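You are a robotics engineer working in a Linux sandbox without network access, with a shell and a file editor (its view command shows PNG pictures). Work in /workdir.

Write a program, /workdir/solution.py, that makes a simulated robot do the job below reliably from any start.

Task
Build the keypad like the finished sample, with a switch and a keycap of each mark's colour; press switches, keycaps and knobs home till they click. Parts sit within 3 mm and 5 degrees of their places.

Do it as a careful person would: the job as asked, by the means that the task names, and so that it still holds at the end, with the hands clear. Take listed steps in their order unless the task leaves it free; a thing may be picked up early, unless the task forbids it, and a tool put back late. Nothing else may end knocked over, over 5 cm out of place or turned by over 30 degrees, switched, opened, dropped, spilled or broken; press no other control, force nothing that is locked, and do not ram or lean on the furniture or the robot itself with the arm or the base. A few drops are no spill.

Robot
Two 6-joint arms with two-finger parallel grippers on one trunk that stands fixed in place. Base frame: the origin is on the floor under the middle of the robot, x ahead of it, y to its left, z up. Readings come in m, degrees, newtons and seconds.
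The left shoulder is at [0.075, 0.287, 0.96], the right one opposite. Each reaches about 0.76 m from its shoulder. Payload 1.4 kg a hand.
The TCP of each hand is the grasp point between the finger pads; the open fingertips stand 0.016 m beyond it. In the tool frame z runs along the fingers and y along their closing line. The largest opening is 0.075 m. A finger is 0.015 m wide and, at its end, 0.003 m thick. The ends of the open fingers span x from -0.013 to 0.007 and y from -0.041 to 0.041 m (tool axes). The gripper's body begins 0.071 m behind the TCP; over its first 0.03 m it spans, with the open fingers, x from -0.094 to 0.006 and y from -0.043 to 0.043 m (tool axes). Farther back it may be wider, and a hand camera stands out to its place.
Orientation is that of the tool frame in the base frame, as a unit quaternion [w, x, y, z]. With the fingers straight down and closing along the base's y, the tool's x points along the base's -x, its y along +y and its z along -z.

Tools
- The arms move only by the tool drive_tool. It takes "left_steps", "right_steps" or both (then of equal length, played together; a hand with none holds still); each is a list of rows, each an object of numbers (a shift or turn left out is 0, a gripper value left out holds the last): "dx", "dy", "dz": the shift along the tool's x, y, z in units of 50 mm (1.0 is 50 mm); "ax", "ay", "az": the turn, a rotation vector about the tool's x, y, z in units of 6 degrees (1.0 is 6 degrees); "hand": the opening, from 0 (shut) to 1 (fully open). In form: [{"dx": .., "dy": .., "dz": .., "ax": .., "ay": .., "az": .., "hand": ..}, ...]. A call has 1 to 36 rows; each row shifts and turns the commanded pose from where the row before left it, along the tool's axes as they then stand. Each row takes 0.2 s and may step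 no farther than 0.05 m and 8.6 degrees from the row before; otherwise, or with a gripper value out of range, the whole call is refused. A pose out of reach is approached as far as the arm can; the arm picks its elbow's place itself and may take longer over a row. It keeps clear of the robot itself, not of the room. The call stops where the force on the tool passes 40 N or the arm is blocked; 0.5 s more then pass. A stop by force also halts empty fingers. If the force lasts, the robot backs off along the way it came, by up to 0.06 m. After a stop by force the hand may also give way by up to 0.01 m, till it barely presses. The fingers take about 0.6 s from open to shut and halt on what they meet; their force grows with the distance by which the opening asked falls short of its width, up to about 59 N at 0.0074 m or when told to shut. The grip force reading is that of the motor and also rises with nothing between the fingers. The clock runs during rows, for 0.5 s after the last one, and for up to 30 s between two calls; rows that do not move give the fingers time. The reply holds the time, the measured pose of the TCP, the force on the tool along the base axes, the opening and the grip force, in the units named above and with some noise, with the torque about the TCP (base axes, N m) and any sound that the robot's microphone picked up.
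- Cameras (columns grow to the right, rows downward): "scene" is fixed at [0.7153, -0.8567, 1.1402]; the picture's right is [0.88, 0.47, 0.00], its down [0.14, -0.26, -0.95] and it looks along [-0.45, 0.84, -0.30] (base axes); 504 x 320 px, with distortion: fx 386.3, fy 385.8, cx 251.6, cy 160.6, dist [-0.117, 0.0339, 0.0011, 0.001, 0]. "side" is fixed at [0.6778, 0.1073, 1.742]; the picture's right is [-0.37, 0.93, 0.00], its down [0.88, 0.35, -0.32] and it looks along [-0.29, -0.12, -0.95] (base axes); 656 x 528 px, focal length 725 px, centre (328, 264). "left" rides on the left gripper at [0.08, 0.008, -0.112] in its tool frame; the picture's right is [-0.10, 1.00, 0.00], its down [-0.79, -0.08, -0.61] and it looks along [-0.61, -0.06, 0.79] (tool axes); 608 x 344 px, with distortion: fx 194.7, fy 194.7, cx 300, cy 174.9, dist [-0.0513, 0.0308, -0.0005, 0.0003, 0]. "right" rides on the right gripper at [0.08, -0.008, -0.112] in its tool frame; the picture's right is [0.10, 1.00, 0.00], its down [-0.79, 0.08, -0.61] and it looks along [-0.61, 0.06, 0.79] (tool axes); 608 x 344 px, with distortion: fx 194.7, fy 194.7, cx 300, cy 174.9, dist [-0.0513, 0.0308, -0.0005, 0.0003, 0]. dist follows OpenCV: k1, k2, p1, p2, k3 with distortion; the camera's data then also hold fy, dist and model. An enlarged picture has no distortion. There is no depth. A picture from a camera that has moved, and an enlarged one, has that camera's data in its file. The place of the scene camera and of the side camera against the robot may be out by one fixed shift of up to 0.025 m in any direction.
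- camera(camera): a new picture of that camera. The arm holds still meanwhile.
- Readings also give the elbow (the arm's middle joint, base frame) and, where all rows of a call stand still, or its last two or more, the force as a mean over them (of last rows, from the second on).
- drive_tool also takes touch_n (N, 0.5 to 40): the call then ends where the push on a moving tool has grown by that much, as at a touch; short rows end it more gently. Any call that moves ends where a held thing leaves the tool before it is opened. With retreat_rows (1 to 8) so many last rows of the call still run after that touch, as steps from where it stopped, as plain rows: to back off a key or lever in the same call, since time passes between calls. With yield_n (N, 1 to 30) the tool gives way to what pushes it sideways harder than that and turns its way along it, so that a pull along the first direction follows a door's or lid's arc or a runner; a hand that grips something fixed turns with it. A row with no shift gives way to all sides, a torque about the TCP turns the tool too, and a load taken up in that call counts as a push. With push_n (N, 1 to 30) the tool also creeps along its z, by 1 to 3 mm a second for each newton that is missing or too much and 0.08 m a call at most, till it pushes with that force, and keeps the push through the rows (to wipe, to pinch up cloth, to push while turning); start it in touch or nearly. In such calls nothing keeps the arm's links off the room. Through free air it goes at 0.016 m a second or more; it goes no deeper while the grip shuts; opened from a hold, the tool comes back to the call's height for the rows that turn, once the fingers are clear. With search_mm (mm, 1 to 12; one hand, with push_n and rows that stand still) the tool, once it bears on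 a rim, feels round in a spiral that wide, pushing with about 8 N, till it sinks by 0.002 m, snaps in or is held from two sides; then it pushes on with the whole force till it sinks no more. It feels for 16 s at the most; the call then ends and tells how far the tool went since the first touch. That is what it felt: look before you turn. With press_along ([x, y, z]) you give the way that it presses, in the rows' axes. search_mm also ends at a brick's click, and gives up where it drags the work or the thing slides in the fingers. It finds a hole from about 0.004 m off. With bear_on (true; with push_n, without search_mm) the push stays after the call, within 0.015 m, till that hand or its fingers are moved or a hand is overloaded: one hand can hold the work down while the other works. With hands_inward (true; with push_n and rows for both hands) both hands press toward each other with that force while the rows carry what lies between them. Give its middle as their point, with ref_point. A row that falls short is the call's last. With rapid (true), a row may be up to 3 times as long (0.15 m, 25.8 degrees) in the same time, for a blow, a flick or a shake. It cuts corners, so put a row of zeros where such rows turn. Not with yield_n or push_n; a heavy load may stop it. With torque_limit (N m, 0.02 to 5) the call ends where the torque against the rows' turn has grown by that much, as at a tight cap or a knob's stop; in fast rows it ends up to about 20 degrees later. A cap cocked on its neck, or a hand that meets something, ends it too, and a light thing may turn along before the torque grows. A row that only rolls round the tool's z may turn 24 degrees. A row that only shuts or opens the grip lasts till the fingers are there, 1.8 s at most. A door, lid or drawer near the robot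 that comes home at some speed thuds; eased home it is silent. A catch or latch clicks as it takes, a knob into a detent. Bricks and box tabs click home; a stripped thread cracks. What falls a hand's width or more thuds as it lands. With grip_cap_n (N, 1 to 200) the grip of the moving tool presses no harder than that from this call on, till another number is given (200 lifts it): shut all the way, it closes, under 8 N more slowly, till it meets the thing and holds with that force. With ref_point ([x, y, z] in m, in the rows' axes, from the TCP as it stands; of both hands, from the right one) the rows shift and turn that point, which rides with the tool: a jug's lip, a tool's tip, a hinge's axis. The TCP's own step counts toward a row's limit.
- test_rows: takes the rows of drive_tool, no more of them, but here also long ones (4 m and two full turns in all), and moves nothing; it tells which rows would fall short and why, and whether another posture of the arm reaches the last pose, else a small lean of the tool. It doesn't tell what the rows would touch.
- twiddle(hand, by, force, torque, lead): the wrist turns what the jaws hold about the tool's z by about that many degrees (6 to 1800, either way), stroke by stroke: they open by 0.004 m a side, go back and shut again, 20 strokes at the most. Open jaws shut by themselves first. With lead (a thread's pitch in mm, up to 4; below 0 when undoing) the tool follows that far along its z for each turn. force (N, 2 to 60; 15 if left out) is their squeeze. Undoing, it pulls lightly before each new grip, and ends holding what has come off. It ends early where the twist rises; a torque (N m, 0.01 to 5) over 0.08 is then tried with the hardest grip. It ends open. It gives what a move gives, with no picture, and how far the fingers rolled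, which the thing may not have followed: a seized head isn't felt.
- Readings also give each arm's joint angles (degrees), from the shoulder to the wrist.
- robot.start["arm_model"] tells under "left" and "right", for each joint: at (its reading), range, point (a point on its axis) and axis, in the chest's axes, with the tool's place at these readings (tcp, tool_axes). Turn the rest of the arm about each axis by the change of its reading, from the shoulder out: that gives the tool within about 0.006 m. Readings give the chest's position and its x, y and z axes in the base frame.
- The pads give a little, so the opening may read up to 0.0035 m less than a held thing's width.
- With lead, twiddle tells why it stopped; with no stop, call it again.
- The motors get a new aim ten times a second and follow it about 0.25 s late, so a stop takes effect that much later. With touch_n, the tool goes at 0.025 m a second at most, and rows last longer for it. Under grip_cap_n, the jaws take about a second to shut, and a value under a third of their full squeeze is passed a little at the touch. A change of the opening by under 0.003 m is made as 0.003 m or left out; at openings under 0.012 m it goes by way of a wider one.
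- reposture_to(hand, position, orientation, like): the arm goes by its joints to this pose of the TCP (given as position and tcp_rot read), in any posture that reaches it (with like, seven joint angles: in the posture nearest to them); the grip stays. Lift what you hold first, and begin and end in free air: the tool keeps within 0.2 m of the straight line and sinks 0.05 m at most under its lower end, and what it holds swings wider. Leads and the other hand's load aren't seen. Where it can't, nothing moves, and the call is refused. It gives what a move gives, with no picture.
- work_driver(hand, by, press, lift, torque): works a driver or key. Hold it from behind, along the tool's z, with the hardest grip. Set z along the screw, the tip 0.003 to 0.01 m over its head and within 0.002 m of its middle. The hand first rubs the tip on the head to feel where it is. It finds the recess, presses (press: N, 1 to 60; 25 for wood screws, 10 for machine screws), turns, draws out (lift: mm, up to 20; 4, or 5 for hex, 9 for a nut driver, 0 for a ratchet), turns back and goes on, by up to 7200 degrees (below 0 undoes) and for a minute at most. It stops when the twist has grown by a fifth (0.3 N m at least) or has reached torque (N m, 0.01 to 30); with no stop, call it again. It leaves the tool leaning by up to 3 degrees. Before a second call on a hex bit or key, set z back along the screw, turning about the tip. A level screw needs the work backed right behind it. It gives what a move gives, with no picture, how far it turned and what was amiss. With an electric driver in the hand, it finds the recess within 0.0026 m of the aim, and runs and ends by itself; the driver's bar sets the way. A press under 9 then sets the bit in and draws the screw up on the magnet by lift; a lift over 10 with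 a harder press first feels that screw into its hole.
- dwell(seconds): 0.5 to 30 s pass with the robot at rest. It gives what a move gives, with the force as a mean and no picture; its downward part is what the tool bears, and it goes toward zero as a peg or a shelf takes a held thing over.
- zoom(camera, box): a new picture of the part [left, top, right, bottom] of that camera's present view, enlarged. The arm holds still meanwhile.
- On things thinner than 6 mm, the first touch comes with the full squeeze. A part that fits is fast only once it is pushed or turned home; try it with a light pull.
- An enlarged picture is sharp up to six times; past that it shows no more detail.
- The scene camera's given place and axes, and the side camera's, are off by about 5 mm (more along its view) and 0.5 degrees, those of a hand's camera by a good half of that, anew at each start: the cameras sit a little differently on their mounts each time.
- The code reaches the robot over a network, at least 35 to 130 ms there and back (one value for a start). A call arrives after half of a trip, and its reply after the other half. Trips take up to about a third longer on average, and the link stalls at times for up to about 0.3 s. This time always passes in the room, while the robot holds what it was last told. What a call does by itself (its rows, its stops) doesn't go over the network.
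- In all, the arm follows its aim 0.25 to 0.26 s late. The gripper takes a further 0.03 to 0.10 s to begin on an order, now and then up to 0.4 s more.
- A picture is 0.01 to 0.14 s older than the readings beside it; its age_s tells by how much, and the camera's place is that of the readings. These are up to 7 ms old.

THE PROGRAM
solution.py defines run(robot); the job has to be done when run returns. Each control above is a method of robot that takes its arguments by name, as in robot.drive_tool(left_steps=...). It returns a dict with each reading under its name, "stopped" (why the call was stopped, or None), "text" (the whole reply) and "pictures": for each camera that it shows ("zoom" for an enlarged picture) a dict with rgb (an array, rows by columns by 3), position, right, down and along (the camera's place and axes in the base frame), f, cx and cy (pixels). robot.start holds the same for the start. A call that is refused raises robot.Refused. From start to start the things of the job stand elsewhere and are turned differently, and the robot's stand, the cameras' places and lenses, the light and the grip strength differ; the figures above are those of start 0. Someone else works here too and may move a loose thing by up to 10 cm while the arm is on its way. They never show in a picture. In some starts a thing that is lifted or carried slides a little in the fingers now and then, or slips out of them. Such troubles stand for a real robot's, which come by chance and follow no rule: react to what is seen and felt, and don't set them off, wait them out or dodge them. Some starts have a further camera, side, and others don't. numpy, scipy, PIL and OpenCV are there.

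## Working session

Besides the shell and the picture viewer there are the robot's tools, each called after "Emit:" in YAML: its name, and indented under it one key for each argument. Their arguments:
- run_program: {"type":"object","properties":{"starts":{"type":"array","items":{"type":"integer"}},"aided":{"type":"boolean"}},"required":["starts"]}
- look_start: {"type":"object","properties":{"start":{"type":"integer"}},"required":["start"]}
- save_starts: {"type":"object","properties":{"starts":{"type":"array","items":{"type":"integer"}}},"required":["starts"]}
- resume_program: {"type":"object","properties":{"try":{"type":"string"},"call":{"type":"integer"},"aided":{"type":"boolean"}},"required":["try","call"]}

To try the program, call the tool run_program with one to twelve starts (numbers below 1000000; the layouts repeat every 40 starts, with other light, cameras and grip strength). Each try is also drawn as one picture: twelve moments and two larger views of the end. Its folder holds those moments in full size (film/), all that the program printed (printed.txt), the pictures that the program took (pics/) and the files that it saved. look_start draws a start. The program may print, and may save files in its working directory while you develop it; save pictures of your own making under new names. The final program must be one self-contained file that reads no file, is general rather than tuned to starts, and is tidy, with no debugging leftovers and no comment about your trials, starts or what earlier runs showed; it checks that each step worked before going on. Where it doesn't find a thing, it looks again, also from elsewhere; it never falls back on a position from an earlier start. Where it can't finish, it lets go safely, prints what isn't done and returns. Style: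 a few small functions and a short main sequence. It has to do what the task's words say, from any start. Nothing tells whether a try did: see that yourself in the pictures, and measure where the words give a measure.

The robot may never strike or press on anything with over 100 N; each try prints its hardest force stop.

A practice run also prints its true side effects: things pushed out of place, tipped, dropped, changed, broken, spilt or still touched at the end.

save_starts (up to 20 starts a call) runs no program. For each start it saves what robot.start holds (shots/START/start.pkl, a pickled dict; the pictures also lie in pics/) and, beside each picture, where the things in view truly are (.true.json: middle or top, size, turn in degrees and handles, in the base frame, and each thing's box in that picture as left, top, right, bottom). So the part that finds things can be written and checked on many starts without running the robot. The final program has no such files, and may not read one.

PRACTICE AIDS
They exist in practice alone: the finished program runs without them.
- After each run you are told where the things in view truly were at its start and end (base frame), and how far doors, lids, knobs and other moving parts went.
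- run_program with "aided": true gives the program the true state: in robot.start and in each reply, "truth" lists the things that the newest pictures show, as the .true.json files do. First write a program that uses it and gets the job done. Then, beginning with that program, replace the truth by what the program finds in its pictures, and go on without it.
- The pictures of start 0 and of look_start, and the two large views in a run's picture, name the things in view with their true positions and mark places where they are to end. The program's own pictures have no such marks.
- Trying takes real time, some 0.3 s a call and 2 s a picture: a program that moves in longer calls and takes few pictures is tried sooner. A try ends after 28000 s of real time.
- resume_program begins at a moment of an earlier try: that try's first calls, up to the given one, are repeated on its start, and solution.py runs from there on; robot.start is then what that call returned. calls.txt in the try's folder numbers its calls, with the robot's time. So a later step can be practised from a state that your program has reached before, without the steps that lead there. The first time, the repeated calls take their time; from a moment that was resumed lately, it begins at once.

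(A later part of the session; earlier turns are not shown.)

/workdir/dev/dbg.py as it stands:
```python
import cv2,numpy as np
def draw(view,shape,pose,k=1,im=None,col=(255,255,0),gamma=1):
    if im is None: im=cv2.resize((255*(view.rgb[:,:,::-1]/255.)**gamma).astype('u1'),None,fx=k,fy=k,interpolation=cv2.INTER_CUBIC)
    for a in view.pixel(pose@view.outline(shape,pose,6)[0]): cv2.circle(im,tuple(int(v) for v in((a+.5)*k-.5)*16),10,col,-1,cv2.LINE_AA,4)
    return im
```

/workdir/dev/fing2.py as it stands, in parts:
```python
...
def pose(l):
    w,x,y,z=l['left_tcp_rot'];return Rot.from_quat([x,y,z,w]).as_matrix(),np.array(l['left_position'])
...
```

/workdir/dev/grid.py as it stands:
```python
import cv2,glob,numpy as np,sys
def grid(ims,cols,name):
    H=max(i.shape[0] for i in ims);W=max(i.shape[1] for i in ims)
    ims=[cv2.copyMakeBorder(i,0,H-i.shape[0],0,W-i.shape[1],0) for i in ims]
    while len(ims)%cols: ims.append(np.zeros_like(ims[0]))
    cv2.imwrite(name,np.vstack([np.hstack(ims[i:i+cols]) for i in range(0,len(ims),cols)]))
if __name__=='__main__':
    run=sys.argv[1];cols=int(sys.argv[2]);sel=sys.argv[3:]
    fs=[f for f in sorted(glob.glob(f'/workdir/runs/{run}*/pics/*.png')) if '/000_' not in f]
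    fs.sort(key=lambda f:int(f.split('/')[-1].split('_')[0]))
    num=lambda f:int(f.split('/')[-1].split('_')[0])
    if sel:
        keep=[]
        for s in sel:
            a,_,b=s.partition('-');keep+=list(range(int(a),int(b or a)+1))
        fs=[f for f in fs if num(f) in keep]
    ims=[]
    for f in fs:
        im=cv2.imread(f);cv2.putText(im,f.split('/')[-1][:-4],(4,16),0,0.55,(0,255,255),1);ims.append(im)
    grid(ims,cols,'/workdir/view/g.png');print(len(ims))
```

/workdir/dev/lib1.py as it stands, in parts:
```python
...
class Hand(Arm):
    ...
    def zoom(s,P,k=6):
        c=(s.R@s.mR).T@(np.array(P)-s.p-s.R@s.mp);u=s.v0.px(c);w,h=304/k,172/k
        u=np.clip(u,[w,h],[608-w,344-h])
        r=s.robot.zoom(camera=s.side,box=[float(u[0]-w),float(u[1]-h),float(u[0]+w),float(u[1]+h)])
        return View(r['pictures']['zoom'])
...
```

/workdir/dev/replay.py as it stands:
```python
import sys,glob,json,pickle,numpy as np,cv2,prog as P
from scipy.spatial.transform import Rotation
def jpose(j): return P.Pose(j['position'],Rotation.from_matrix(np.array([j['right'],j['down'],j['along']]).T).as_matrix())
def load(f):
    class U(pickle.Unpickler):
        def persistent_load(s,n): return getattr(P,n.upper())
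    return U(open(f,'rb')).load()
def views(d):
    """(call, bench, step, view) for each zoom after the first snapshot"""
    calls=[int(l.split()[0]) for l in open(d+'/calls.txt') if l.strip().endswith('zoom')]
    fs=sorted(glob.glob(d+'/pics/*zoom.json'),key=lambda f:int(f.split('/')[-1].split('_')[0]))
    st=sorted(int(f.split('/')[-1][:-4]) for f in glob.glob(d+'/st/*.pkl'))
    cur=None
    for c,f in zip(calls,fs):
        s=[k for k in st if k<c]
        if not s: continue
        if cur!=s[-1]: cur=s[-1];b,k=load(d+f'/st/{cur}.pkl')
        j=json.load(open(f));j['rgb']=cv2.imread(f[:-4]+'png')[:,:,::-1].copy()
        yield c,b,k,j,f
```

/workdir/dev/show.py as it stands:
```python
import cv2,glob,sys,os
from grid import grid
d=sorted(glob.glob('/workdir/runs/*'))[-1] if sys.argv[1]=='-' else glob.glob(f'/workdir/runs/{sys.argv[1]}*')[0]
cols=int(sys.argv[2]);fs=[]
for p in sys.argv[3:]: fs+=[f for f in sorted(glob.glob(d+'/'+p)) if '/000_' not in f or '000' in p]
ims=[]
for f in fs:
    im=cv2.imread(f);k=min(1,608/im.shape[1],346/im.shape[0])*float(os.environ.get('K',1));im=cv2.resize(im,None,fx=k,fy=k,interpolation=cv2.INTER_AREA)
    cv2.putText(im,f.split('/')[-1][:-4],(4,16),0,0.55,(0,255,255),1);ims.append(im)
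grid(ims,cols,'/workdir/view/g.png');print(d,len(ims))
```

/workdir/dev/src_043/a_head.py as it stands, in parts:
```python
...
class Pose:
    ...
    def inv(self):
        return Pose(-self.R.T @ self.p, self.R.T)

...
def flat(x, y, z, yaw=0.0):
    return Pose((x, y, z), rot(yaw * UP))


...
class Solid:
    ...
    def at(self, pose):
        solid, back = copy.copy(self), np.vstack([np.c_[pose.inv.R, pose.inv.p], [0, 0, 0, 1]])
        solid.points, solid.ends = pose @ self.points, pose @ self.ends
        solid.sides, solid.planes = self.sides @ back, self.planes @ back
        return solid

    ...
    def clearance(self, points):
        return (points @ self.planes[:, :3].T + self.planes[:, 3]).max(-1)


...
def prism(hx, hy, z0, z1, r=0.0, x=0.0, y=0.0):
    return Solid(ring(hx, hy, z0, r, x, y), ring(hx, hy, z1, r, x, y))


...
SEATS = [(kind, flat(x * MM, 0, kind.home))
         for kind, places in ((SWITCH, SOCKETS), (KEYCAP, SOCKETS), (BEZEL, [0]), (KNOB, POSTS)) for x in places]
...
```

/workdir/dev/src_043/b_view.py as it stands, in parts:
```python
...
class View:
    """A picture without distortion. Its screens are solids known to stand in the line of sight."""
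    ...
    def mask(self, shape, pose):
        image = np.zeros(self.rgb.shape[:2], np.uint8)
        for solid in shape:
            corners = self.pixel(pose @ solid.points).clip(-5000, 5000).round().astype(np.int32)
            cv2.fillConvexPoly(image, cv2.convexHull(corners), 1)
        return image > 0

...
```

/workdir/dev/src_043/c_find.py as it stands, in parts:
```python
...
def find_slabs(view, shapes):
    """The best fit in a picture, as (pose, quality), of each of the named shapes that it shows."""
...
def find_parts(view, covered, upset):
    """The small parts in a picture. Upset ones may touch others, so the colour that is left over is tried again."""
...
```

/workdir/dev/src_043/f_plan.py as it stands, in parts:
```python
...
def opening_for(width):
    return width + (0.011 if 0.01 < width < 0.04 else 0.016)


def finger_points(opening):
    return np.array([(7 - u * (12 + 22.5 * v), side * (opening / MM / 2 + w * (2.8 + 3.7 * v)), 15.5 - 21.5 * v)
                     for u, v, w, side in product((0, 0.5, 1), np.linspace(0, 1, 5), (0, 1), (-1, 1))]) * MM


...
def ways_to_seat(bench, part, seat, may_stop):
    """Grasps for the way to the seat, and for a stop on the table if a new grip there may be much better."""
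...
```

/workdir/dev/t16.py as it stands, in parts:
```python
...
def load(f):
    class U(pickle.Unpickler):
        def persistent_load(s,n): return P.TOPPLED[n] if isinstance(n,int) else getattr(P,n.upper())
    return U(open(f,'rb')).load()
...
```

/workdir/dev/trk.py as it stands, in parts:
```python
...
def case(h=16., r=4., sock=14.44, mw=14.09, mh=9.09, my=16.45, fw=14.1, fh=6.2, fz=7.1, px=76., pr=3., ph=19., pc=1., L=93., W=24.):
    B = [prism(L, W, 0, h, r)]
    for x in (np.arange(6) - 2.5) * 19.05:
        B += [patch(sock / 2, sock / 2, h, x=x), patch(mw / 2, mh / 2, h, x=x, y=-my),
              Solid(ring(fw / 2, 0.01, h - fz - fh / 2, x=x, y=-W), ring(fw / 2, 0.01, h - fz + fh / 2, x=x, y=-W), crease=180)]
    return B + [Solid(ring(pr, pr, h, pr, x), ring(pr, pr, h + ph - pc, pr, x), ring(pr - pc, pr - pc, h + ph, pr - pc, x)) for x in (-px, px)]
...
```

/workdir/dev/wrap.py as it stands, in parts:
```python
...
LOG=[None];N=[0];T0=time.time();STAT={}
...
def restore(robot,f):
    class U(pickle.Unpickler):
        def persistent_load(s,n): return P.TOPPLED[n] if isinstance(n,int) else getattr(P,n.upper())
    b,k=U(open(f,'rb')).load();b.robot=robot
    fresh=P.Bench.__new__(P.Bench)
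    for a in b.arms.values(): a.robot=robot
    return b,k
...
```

```bash
cd /workdir/runs/043_start7012; python3 - <<'E'
import glob,json
calls=[l.split() for l in open('calls.txt') if l.strip().endswith('zoom')]
fs=sorted(glob.glob('pics/*zoom.json'),key=lambda f:int(f.split('/')[-1].split('_')[0]))
for c,f in list(zip(calls,fs))[:80]:
    j=json.load(open(f));print(c[0],c[1],f[5:-10],round(j['f']/194,1),[round(x,3) for x in j['position']])
E
```

```text
3 5.3 004 1.7 [0.34, 0.117, 1.007]
5 10.4 007 6.0 [0.34, 0.117, 1.007]
7 11.5 009 6.0 [0.341, 0.117, 1.006]
9 12.7 011 6.0 [0.341, 0.117, 1.006]
11 15.6 014 1.7 [0.37, 0.367, 1.001]
13 20.1 016 6.0 [0.37, 0.366, 1.001]
15 21.2 019 6.0 [0.37, 0.366, 1.0]
17 22.3 021 6.0 [0.37, 0.366, 1.001]
19 24.9 023 1.7 [0.215, 0.367, 1.025]
21 31.2 026 1.7 [0.215, 0.111, 1.031]
24 42.1 030 1.7 [0.351, -0.169, 1.01]
26 46.5 033 6.0 [0.351, -0.169, 1.01]
28 47.6 035 6.0 [0.352, -0.168, 1.01]
30 48.8 037 6.0 [0.352, -0.169, 1.01]
32 51.1 039 1.7 [0.223, -0.18, 1.03]
34 55.6 042 6.0 [0.223, -0.18, 1.03]
36 56.7 044 6.0 [0.221, -0.18, 1.03]
38 57.9 046 6.0 [0.221, -0.18, 1.03]
40 65.6 049 1.7 [0.389, -0.096, 0.983]
42 72.2 052 2.2 [0.354, -0.03, 0.932]
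45 77.2 055 6.0 [0.35, -0.013, 0.883]
47 80.3 058 6.0 [0.338, -0.019, 0.853]
49 83.5 061 6.0 [0.34, -0.019, 0.862]
51 86.7 063 6.0 [0.341, -0.019, 0.861]
62 104.4 077 2.2 [0.467, 0.016, 0.951]
64 110.1 080 2.2 [0.402, -0.102, 0.918]
67 115.2 083 6.0 [0.405, -0.102, 0.887]
71 126.2 089 1.8 [0.402, 0.174, 0.928]
74 131.3 092 2.0 [0.401, 0.152, 0.876]
76 134.5 095 2.0 [0.402, 0.151, 0.863]
79 138.2 098 1.8 [0.395, 0.155, 0.9]
81 141.6 100 1.8 [0.358, 0.007, 0.911]
88 148.8 108 1.8 [0.363, 0.002, 0.904]
90 152.8 111 2.2 [0.376, 0.067, 0.94]
93 158.1 114 6.0 [0.377, 0.048, 0.904]
95 160.9 117 6.0 [0.379, 0.046, 0.883]
106 185.7 130 2.2 [0.308, -0.025, 0.93]
109 190.8 134 6.0 [0.315, -0.007, 0.889]
111 194.0 136 6.0 [0.305, -0.009, 0.868]
113 197.2 138 6.0 [0.305, -0.009, 0.871]
115 200.4 140 6.0 [0.304, -0.009, 0.869]
119 209.2 145 1.8 [0.466, -0.121, 0.937]
121 212.2 148 4.0 [0.481, -0.106, 0.912]
123 215.6 150 4.0 [0.471, -0.117, 0.897]
125 219.1 152 4.0 [0.47, -0.118, 0.891]
127 225.1 155 4.0 [0.471, -0.118, 0.89]
135 239.9 164 4.0 [0.472, -0.119, 0.925]
137 243.5 166 1.8 [0.389, -0.082, 0.926]
139 246.7 168 4.0 [0.396, -0.072, 0.91]
141 250.0 171 4.0 [0.389, -0.082, 0.896]
147 263.1 177 4.0 [0.386, -0.086, 0.915]
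149 265.7 180 1.7 [0.359, -0.047, 0.983]
151 271.4 182 1.7 [0.279, -0.036, 1.009]
153 277.9 184 1.7 [0.35, -0.168, 1.002]
156 289.2 188 1.7 [0.275, 0.029, 1.006]
159 301.0 192 1.7 [0.209, -0.18, 1.024]
162 312.0 195 1.7 [0.334, 0.121, 1.002]
164 318.0 198 1.7 [0.216, 0.112, 1.026]
167 329.3 201 1.7 [0.397, -0.297, 0.987]
169 334.6 203 1.7 [0.288, -0.316, 1.024]
172 344.2 207 1.7 [0.397, 0.223, 0.988]
174 350.7 209 1.7 [0.295, 0.252, 1.025]
176 359.4 212 2.2 [0.32, 0.485, 0.897]
179 364.6 215 6.0 [0.329, 0.497, 0.854]
181 367.8 217 6.0 [0.335, 0.498, 0.839]
183 371.0 219 6.0 [0.335, 0.496, 0.839]
187 378.2 223 1.8 [0.479, 0.086, 0.917]
189 381.4 226 4.0 [0.482, 0.07, 0.883]
191 384.8 228 4.0 [0.48, 0.067, 0.873]
193 388.3 230 4.0 [0.482, 0.07, 0.864]
200 400.9 237 3.9 [0.48, 0.071, 0.902]
203 410.5 241 1.8 [0.393, -0.119, 0.932]
205 413.8 243 4.0 [0.39, -0.1, 0.904]
207 417.4 245 4.0 [0.388, -0.097, 0.899]
213 430.4 252 4.0 [0.39, -0.098, 0.922]
215 435.1 254 2.2 [0.495, -0.059, 0.934]
217 441.5 256 1.7 [0.354, -0.051, 0.973]
220 454.4 260 1.7 [0.333, 0.12, 0.999]
222 461.1 262 1.7 [0.269, 0.034, 1.005]
225 474.5 266 1.7 [0.268, -0.045, 1.002]
```

```bash
cd /workdir/dev; python3 show.py 043_start7012 3 'pics/030_*png' 'pics/049_*png' 'pics/052_*png' 'pics/077_*png' 'pics/080_*png' 'pics/083_*png' 'pics/089_*png' 'pics/095_*png' 'pics/098_*png' 'pics/100_*png' 'pics/108_*png' 'pics/111_*png'
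```

```text
/workdir/runs/043_start7012 12
```

View /workdir/view/g.png

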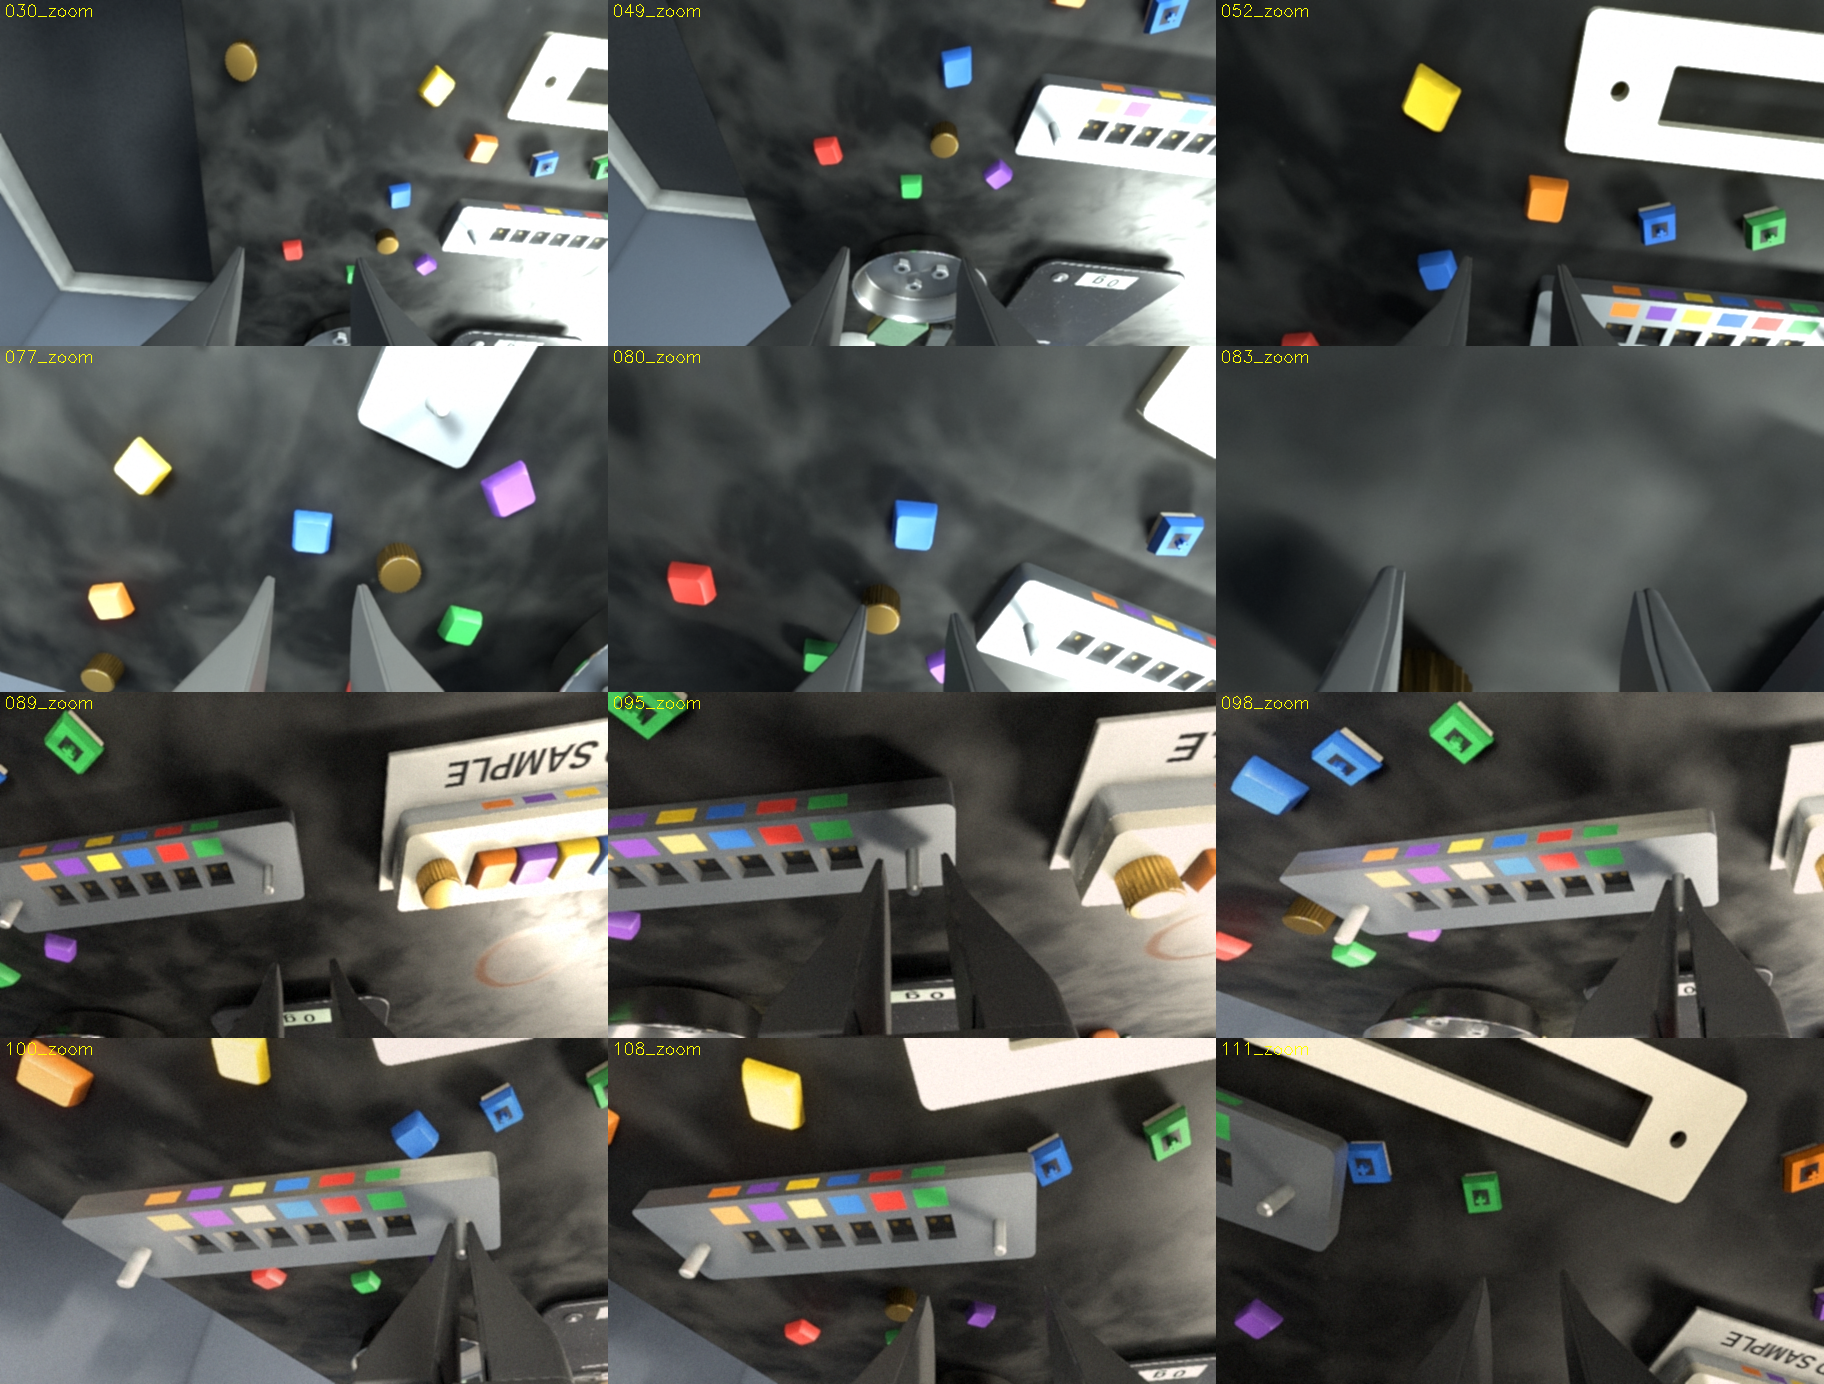

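```bash
cd /workdir/dev; cat > zl.py <<'E'
import glob,json,sys
d=glob.glob(f'/workdir/runs/{sys.argv[1]}*')[0];a,b=int(sys.argv[2]),int(sys.argv[3])
calls=[l.split() for l in open(d+'/calls.txt') if l.strip().endswith('zoom')]
fs=sorted(glob.glob(d+'/pics/*zoom.json'),key=lambda f:int(f.split('/')[-1].split('_')[0]))
o=[]
for c,f in zip(calls,fs):
    if a<=int(c[0])<=b:
        j=json.load(open(f));o.append(f"{f.split('/')[-1][:-10]}:z{j['f']/194:.0f}"+(f"{[round(x,3) for x in j['position']]}" if len(sys.argv)>4 else ''))
print(' '.join(o))
E
python3 zl.py 043_start7000 0 900
```

```text
004:z2 006:z6 009:z6 011:z6 013:z2 016:z6 018:z6 020:z6 022:z2 025:z2 029:z2 032:z6 034:z6 036:z6 038:z2 041:z6 043:z6 045:z6 049:z2 052:z2 054:z2 058:z6 061:z6 063:z6 078:z2 082:z2 084:z2 088:z2 090:z2 101:z2 103:z2 107:z6 109:z6 123:z2 127:z6 129:z6 131:z6 136:z2 138:z4 141:z4 143:z4 151:z4 153:z2 156:z4 158:z4 165:z4 167:z2 170:z6 173:z6 175:z6 188:z2 192:z6 194:z6 198:z2 201:z4 203:z4 205:z4 213:z4 215:z2 217:z4 219:z4 226:z4 228:z2 232:z6 234:z6 236:z6 240:z2 242:z4 245:z4 247:z4 254:z4 257:z2 259:z4 261:z4 267:z4 270:z2 272:z2 275:z6 277:z6 282:z2 284:z4 286:z4 288:z4 296:z4 298:z2 300:z4 302:z4 309:z4 311:z2 314:z6 316:z6 320:z2 322:z4 325:z4 327:z4 334:z4 336:z2 338:z4 341:z4 347:z4 349:z2 352:z6 354:z6 357:z6 359:z6 362:z2 364:z2 367:z6 369:z6 371:z6 374:z6 377:z2 379:z2 382:z6 384:z6 386:z6 389:z6 392:z2 394:z2 397:z6 399:z6 401:z6 403:z6 407:z2 409:z2 412:z6 414:z6 416:z6 418:z6 422:z2 424:z2 426:z2 428:z2 431:z6 433:z6 435:z6 437:z6 441:z2 443:z2 445:z2 447:z2 450:z6 452:z6 454:z6 457:z6 459:z6 461:z6 463:z6 466:z2 468:z2 471:z6 473:z6 475:z6 478:z6 481:z2 483:z2 486:z6 488:z6 490:z6 492:z6 494:z6 496:z6 499:z6 502:z2 505:z2 508:z6 510:z6 512:z6 525:z2 528:z6 530:z6 534:z2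 536:z4 538:z4 540:z4 548:z4 550:z2 552:z4 554:z4 560:z4 563:z2 566:z6 568:z6 580:z2 583:z6 585:z6 589:z2 591:z4 593:z4 595:z4 601:z4 605:z2 608:z6 610:z6 621:z2 624:z6 626:z6 630:z2 632:z4 635:z4 637:z4 643:z4 645:z2 648:z6 650:z6 652:z6 656:z2 658:z4 660:z4 662:z4 668:z4 672:z2 675:z6 677:z6 688:z2 691:z6 693:z6 695:z6 697:z6 701:z2 703:z4 706:z4 708:z4 714:z4 717:z2 720:z6 722:z6 724:z6 735:z2 737:z2 741:z6 743:z6 747:z2 749:z4 751:z4 753:z4 755:z4 761:z4 764:z2 767:z6 769:z6 781:z2 784:z6 786:z6 788:z6 792:z2 794:z4 796:z4 798:z4 804:z4 806:z2 809:z2 811:z2 815:z2 817:z2 819:z2 827:z2 830:z2 833:z6 835:z6 847:z2 850:z6 852:z6 856:z2 858:z4 861:z4 869:z4 871:z2 874:z6 876:z6 878:z6 889:z2 892:z6 894:z6 898:z2 900:z4 902:z4 911:z4
```

```bash
cd /workdir/dev; K=0.75 python3 show.py 043_start7000 4 'pics/349_*png' 'pics/352_*png' 'pics/354_*png' 'pics/359_*png' 'pics/364_*png' 'pics/374_*png' 'pics/379_*png' 'pics/389_*png' 'pics/428_*png' 'pics/437_*png' 'pics/447_*png' 'pics/463_*png' 'pics/483_*png' 'pics/499_*png' 'pics/505_*png' 'pics/512_*png'
```

```text
/workdir/runs/043_start7000 16
```

View /workdir/view/g.png

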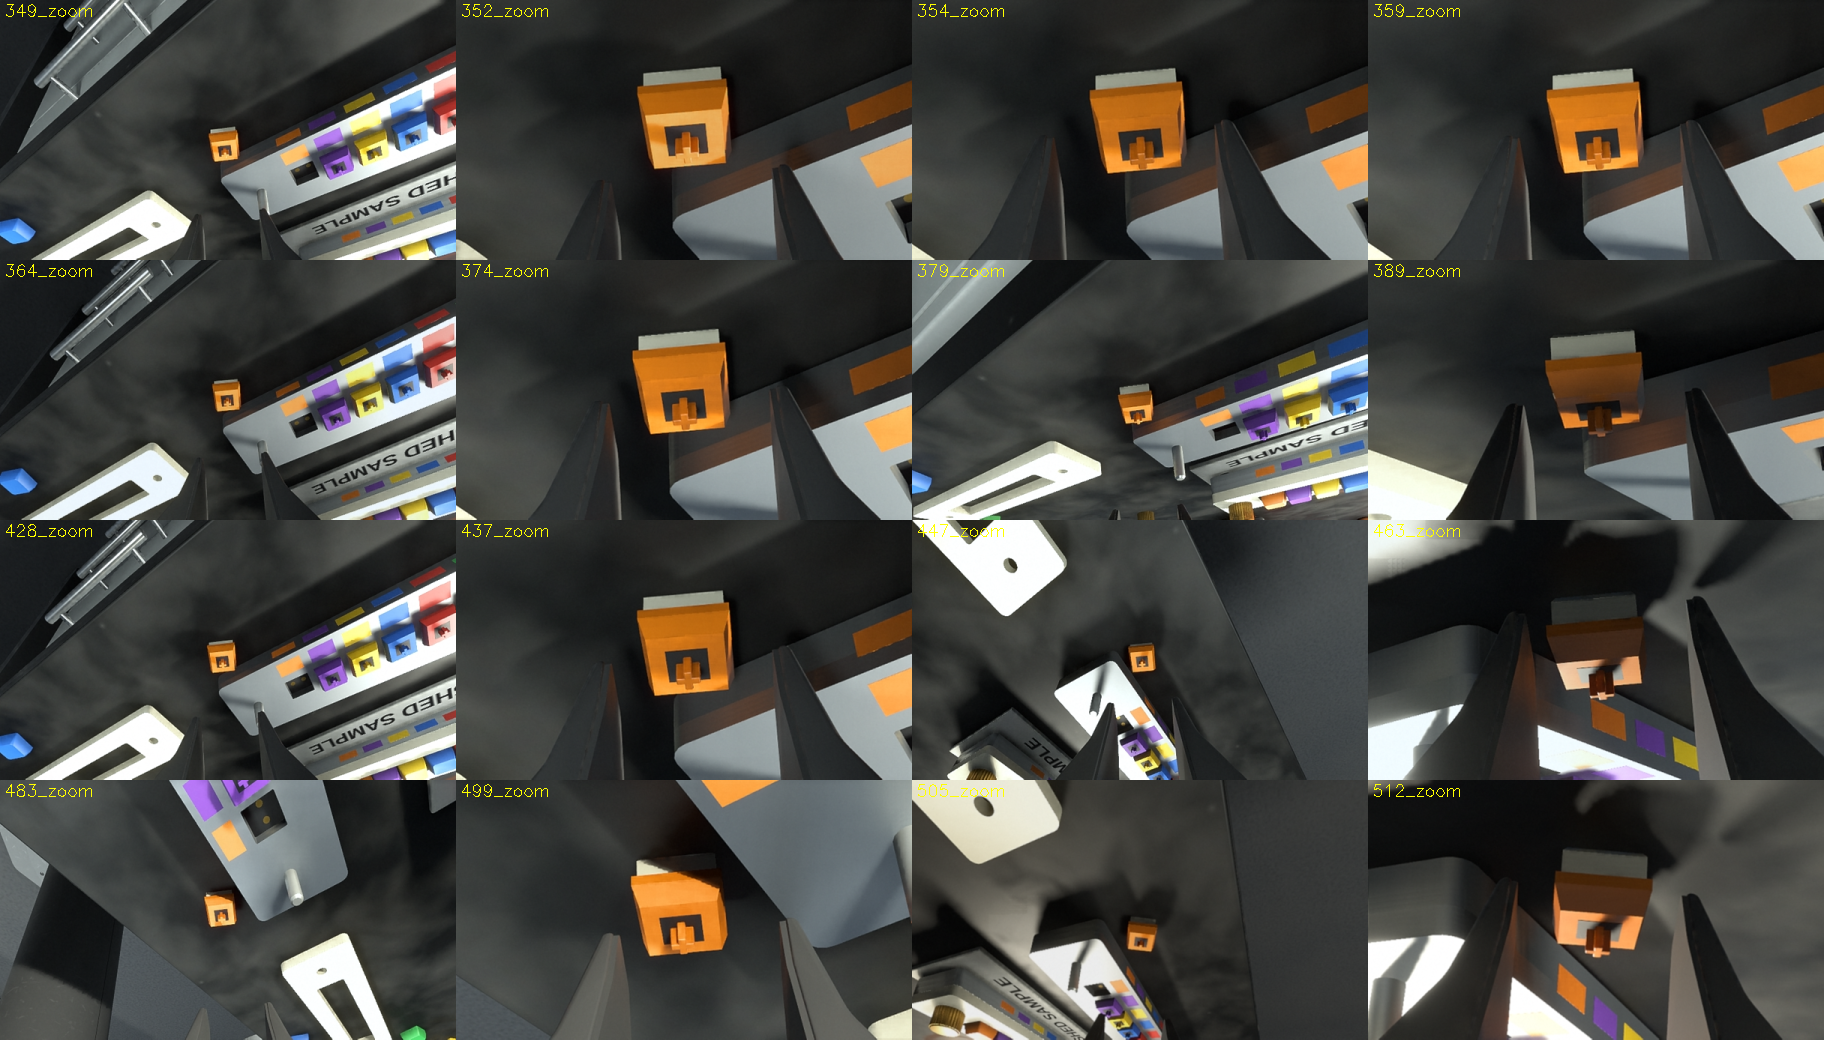

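```bash
cd /workdir/dev; K=0.75 python3 show.py 043_start7000 4 'pics/049_*png' 'pics/052_*png' 'pics/054_*png' 'pics/063_*png' 'pics/078_*png' 'pics/082_*png' 'pics/088_*png' 'pics/090_*png' 'pics/101_*png' 'pics/103_*png' 'pics/123_*png' 'pics/136_*png'; python3 zl.py 043_start7000 38 110 p
```

```text
/workdir/runs/043_start7000 12
045:z6[0.219, -0.17, 1.03] 049:z2[0.389, 0.207, 0.99] 052:z2[0.4, 0.152, 0.94] 054:z2[0.378, 0.34, 0.945] 058:z6[0.378, 0.34, 0.898] 061:z6[0.379, 0.338, 0.88] 063:z6[0.379, 0.339, 0.88] 078:z2[0.435, 0.074, 0.908] 082:z2[0.429, 0.03, 0.86] 084:z2[0.43, 0.031, 0.842] 088:z2[0.419, 0.039, 0.873] 090:z2[0.335, 0.286, 0.903] 101:z2[0.343, 0.284, 0.882] 103:z2[0.377, -0.042, 0.882] 107:z6[0.369, -0.055, 0.842] 109:z6[0.369, -0.056, 0.824] 123:z2[0.401, 0.068, 0.92] 127:z6[0.399, 0.063, 0.878] 129:z6[0.4, 0.061, 0.86] 131:z6[0.4, 0.061, 0.861]
```

View /workdir/view/g.png

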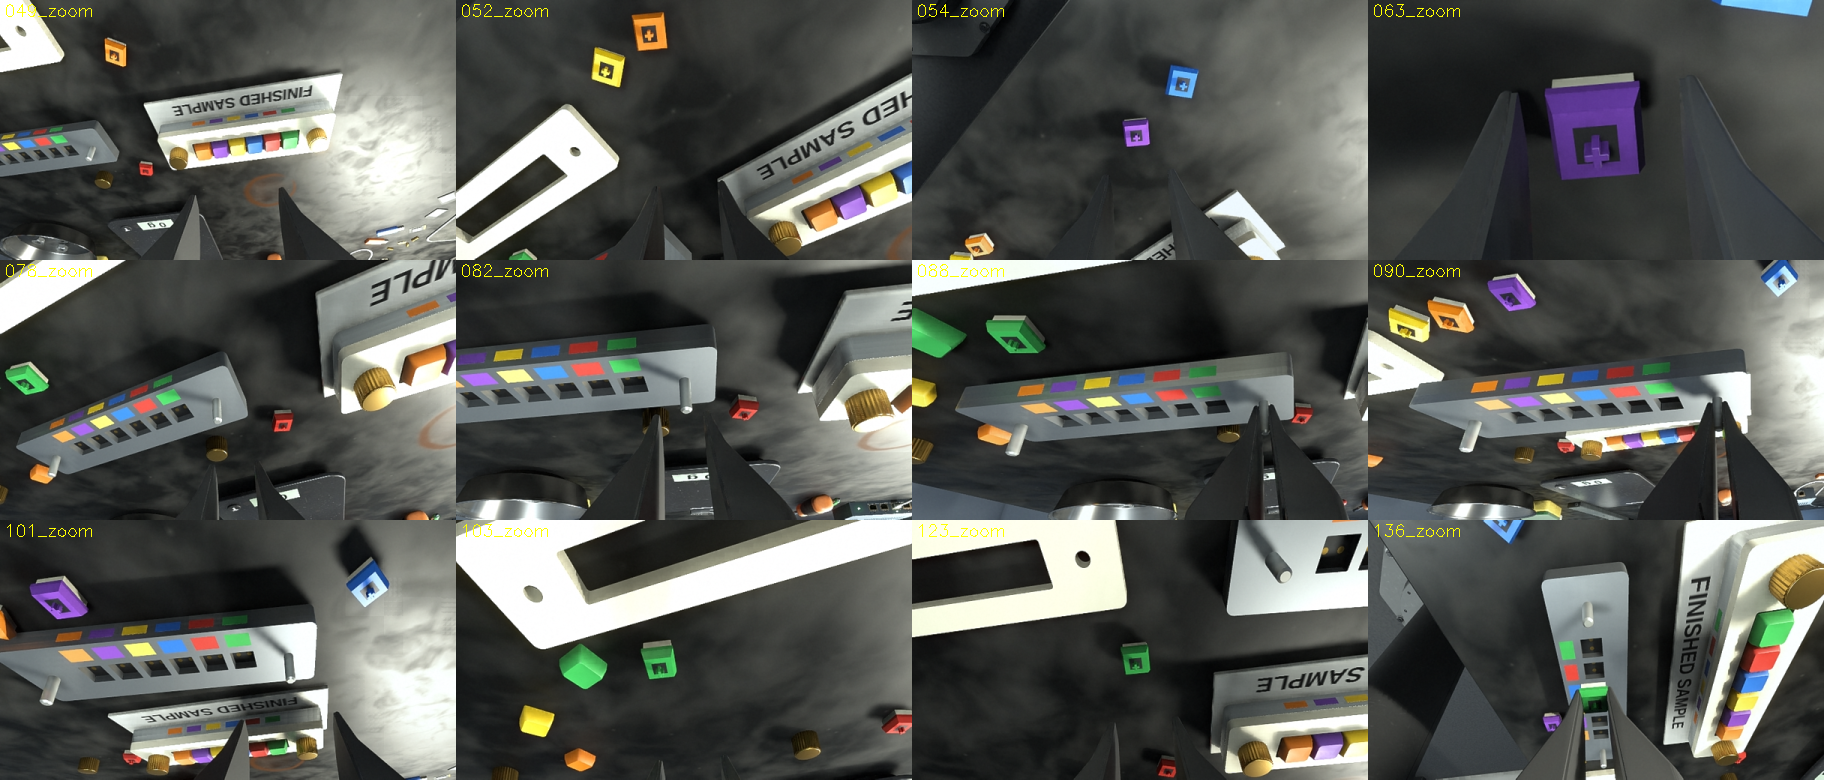

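```bash
cd /workdir/runs; python3 - <<'E'
import glob,re,numpy as np
num=lambda s:np.array([float(x) for x in re.findall(r'-?\d+\.?\d*',s)])
for f in sorted(glob.glob('03[3-9]*/log.txt')+glob.glob('04*/log.txt')):
    site=None;car=[]
    for l in open(f):
        if l.startswith('site <'): site=num(l.split('case')[0]);car=[]
        if 'carried' in l: car.append(num(l[l.rindex('<'):]))
        if l.startswith('site None') and site is not None and car:
            c=num(l.split('case')[1])[:6];print(f[:-8],'site',site[[0,1,5]],'landed-site',(c-site)[[0,1,5]].round(1));site=None
E
```

```text
035_start3009 site [480.  150.  -88.8] landed-site [-3.7  6.3 -0.2]
036_start2020 site [430.  220.  -89.6] landed-site [-6.8  5.4  0.2]
036_start3015 site [ 430.  -220.   -88.1] landed-site [-1.2 -2.9  5.9]
036_start3018 site [ 490.  -170.   -85.3] landed-site [-3.7 -4.9  0.6]
037_start3018 site [ 490.  -170.   -85.6] landed-site [-3.  -4.4  0. ]
037_start4023 site [470.  280.   90.1] landed-site [-4.4  5.4 -1.2]
037_start4024 site [390. 270. -87.] landed-site [-4.1  5.1 -0.5]
037_start4025 site [430.  330.   90.6] landed-site [-5.5  2.9 -2.9]
037_start4028 site [470. -90. -72.] landed-site [-4.4 -6.7  0.3]
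039_start4023 site [470.  280.   89.7] landed-site [-6.1  3.4 -1.1]
039_start4024 site [480.  100.  -87.1] landed-site [-4.6  4.5 -2.5]
039_start4033 site [410.  280.  -88.4] landed-site [-4.1  5.8 -2.5]
039_start4037 site [ 470.  -130.  -134.9] landed-site [-5.5 -2.3  1. ]
041_start6011 site [450.  310.  -89.5] landed-site [-5.5  2.7 -0.8]
042_start6006 site [ 430.    10.  -102.2] landed-site [-4.6 -4.9  1.5]
042_start6011 site [450.  310.  -90.9] landed-site [-5.5  0.9 -1.6]
```

```bash
cd /workdir/dev; cat > t29.py <<'E'
import sys,json,cv2,numpy as np,glob,pickle,re
import wrap,prog as P
from replay import jpose
wrap.save=lambda *a:'';wrap.LOG[0]=open('/dev/null','w')
d='/workdir/runs/043_start7000/pics/'
b,k=wrap.restore(None,'/workdir/runs/042_start6019/st/504.pkl')
for a in b.arms.values(): a.skew=np.zeros(3);a.balked=[]
j=json.load(open(d+'349_zoom.json'));j['rgb']=cv2.imread(d+'349_zoom.png')[:,:,::-1].copy()
v=P.View(j,jpose(j));b.fitted=P.SEATS[:5];b.sample=None;b.colours=['green','red','blue','yellow','purple','orange']*2+['white','brass','brass']
f=P.find_slabs(v,{'case':b.keypad});print(f);c=f['case'][0]
fix=P.flat(.47,.206,.752,np.radians(-92))@c.inv;v.pose=fix@v.pose;b.case=fix@c
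ps=P.find_parts(v,v.mask(b.keypad,b.case),set());print([(p.label,p.pose,b.case.inv@p.pose) for p in ps])
part=[p for p in ps if p.colour=='orange'][0];b.loose=[part];b.site=None;b.extent=np.array([.38,-.28]),np.array([.63,.33])
pickle.dump((part.pose,b.case),open('hem.pkl','wb'))
def dense(opening):
    return np.array([(7 - u * (12 + 22.5 * v), side * (opening*500 + w * (2.8 + 3.7 * v)), 15.5 - 21.5 * v) for u in np.linspace(0,1,9) for v in np.linspace(0,1,15) for w in (0,1) for side in (-1,1)])*.001
ways=sorted(P.ways_to_seat(b,part,P.SEATS[5][1],True),key=lambda g:g.cost)
body=P.prism(93,24,-20,14).at(b.case)
for g in ways[:40]:
    h=g.pose@g.hand;print(g.arm.side,g.stop,f'w{g.width*1000:.0f} tilt {np.degrees(np.arccos(-h.R[2,2])):.0f} head {np.degrees(np.arctan2(-h.R[1,0],-h.R[0,0])):.0f} cost {g.cost:.1f} room {body.clearance(h@dense(P.opening_for(g.width))).min()*1000:.1f} coarse {body.clearance(h@P.finger_points(P.opening_for(g.width))).min()*1000:.1f}')
E
python3 t29.py
```

```text
{'case': (<[469.  200.7 756.2] [  1.3  -3.2 -91.7]>, np.float64(0.6927198864469829))}
[(('switch', 'orange'), <[429.8 126.9 751.6] [ 0.1 -0.  63.7]>, <[ 80.5 -37.5  -0.4] [  0.1   0.1 155.7]>), (('keycap', 'blue'), <[408.4 -46.6 751.7] [-0.4 -0.1 71.6]>, <[254.6 -52.8  -0.3] [ -0.2  -0.5 163.6]>), (('keycap', 'blue'), <[613.  227.  759.7] [-1.  -0.6 82.8]>, <[-26.  142.2   7.7] [ -0.3  -1.6 174.8]>), (('keycap', 'yellow'), <[571.3 201.4 755.4] [-1.6 -0.3 84.3]>, <[  1.  101.4   3.4] [ -1.3  -1.9 176.3]>), (('keycap', 'orange'), <[567.6 168.  758. ] [ 0.6 -1.4 14.2]>, <[34.6 98.9  6. ] [  1.7  -0.6 106.2]>), (('keycap', 'yellow'), <[613.6 205.8 759.3] [-0.7 -0.5 72.7]>, <[ -4.8 143.5   7.3] [ -0.1  -1.1 164.7]>), (('keycap', 'purple'), <[620.6 185.9 754.2] [-0.5 -0.8 70.8]>, <[ 14.9 151.2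   2.2] [  0.3  -1.2 162.8]>)]
left False w16 tilt 16 head -26 cost 5.6 room -1.3 coarse 0.5
left False w16 tilt 12 head -26 cost 6.4 room -1.5 coarse -0.6
left False w16 tilt 20 head -26 cost 6.4 room -1.4 coarse 0.7
left True w16 tilt 20 head -26 cost 6.9 room -1.4 coarse 0.7
left True w16 tilt 16 head -26 cost 7.0 room -1.3 coarse 0.5
left True w16 tilt 24 head -26 cost 7.5 room -0.7 coarse 0.4
left True w16 tilt 28 head -26 cost 8.2 room -0.6 coarse 0.2
left False w16 tilt 24 head -26 cost 8.2 room -0.7 coarse 0.4
left False w16 tilt 8 head -26 cost 8.4 room -2.5 coarse -1.7
left True w16 tilt 12 head -26 cost 8.5 room -1.5 coarse -0.6
left True w16 tilt 32 head -26 cost 8.8 room -0.6 coarse 0.1
left True w16 tilt 36 head -26 cost 9.2 room -0.5 coarse 0.0
left True w16 tilt 40 head -26 cost 9.6 room 0.1 coarse 0.1
left True w16 tilt 44 head -26 cost 9.8 room 0.2 coarse 0.2
left False w16 tilt 28 head -26 cost 10.2 room -0.6 coarse 0.2
left True w16 tilt 8 head -26 cost 11.0 room -2.5 coarse -1.7
left False w16 tilt 4 head -26 cost 11.7 room -2.9 coarse -2.8
left False w16 tilt 32 head -26 cost 12.3 room -0.6 coarse 0.1
left False w16 tilt 0 head -116 cost 13.0 room -4.5 coarse -4.0
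left True w22 tilt 20 head 19 cost 14.2 room -0.2 coarse 1.3
left False w16 tilt 36 head -26 cost 14.6 room -0.5 coarse 0.0
left True w16 tilt 4 head -26 cost 14.6 room -2.9 coarse -2.8
left True w22 tilt 24 head 19 cost 14.8 room -0.2 coarse 1.1
left True w22 tilt 16 head 19 cost 15.2 room -0.5 coarse 0.4
left True w22 tilt 28 head 19 cost 15.4 room 0.1 coarse 0.8
left True w22 tilt 32 head 19 cost 15.9 room 0.2 coarse 0.7
left True w16 tilt 0 head -116 cost 16.1 room -4.5 coarse -4.0
left True w22 tilt 36 head 19 cost 16.4 room 0.3 coarse 0.7
left True w22 tilt 12 head 19 cost 16.7 room -0.7 coarse -0.6
left True w22 tilt 40 head 19 cost 16.8 room 0.5 coarse 0.7
left False w16 tilt 40 head -26 cost 16.9 room 0.1 coarse 0.1
left True w22 tilt 44 head 19 cost 17.1 room 0.8 coarse 0.9
left True w22 tilt 8 head 19 cost 17.2 room -0.8 coarse -1.0
left True w22 tilt 4 head 19 cost 17.3 room -1.3 coarse -1.1
left True w22 tilt 0 head 19 cost 17.6 room -1.7 coarse -1.2
left False w16 tilt 44 head -26 cost 19.4 room 0.2 coarse 0.2
right False w16 tilt 44 head 64 cost 28.6 room -3.3 coarse -2.4
right False w16 tilt 40 head 64 cost 42.1 room -3.3 coarse -2.4
right True w16 tilt 44 head 64 cost 69.1 room -3.3 coarse -2.4
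right True w16 tilt 40 head 64 cost 95.6 room -3.3 coarse -2.4
```

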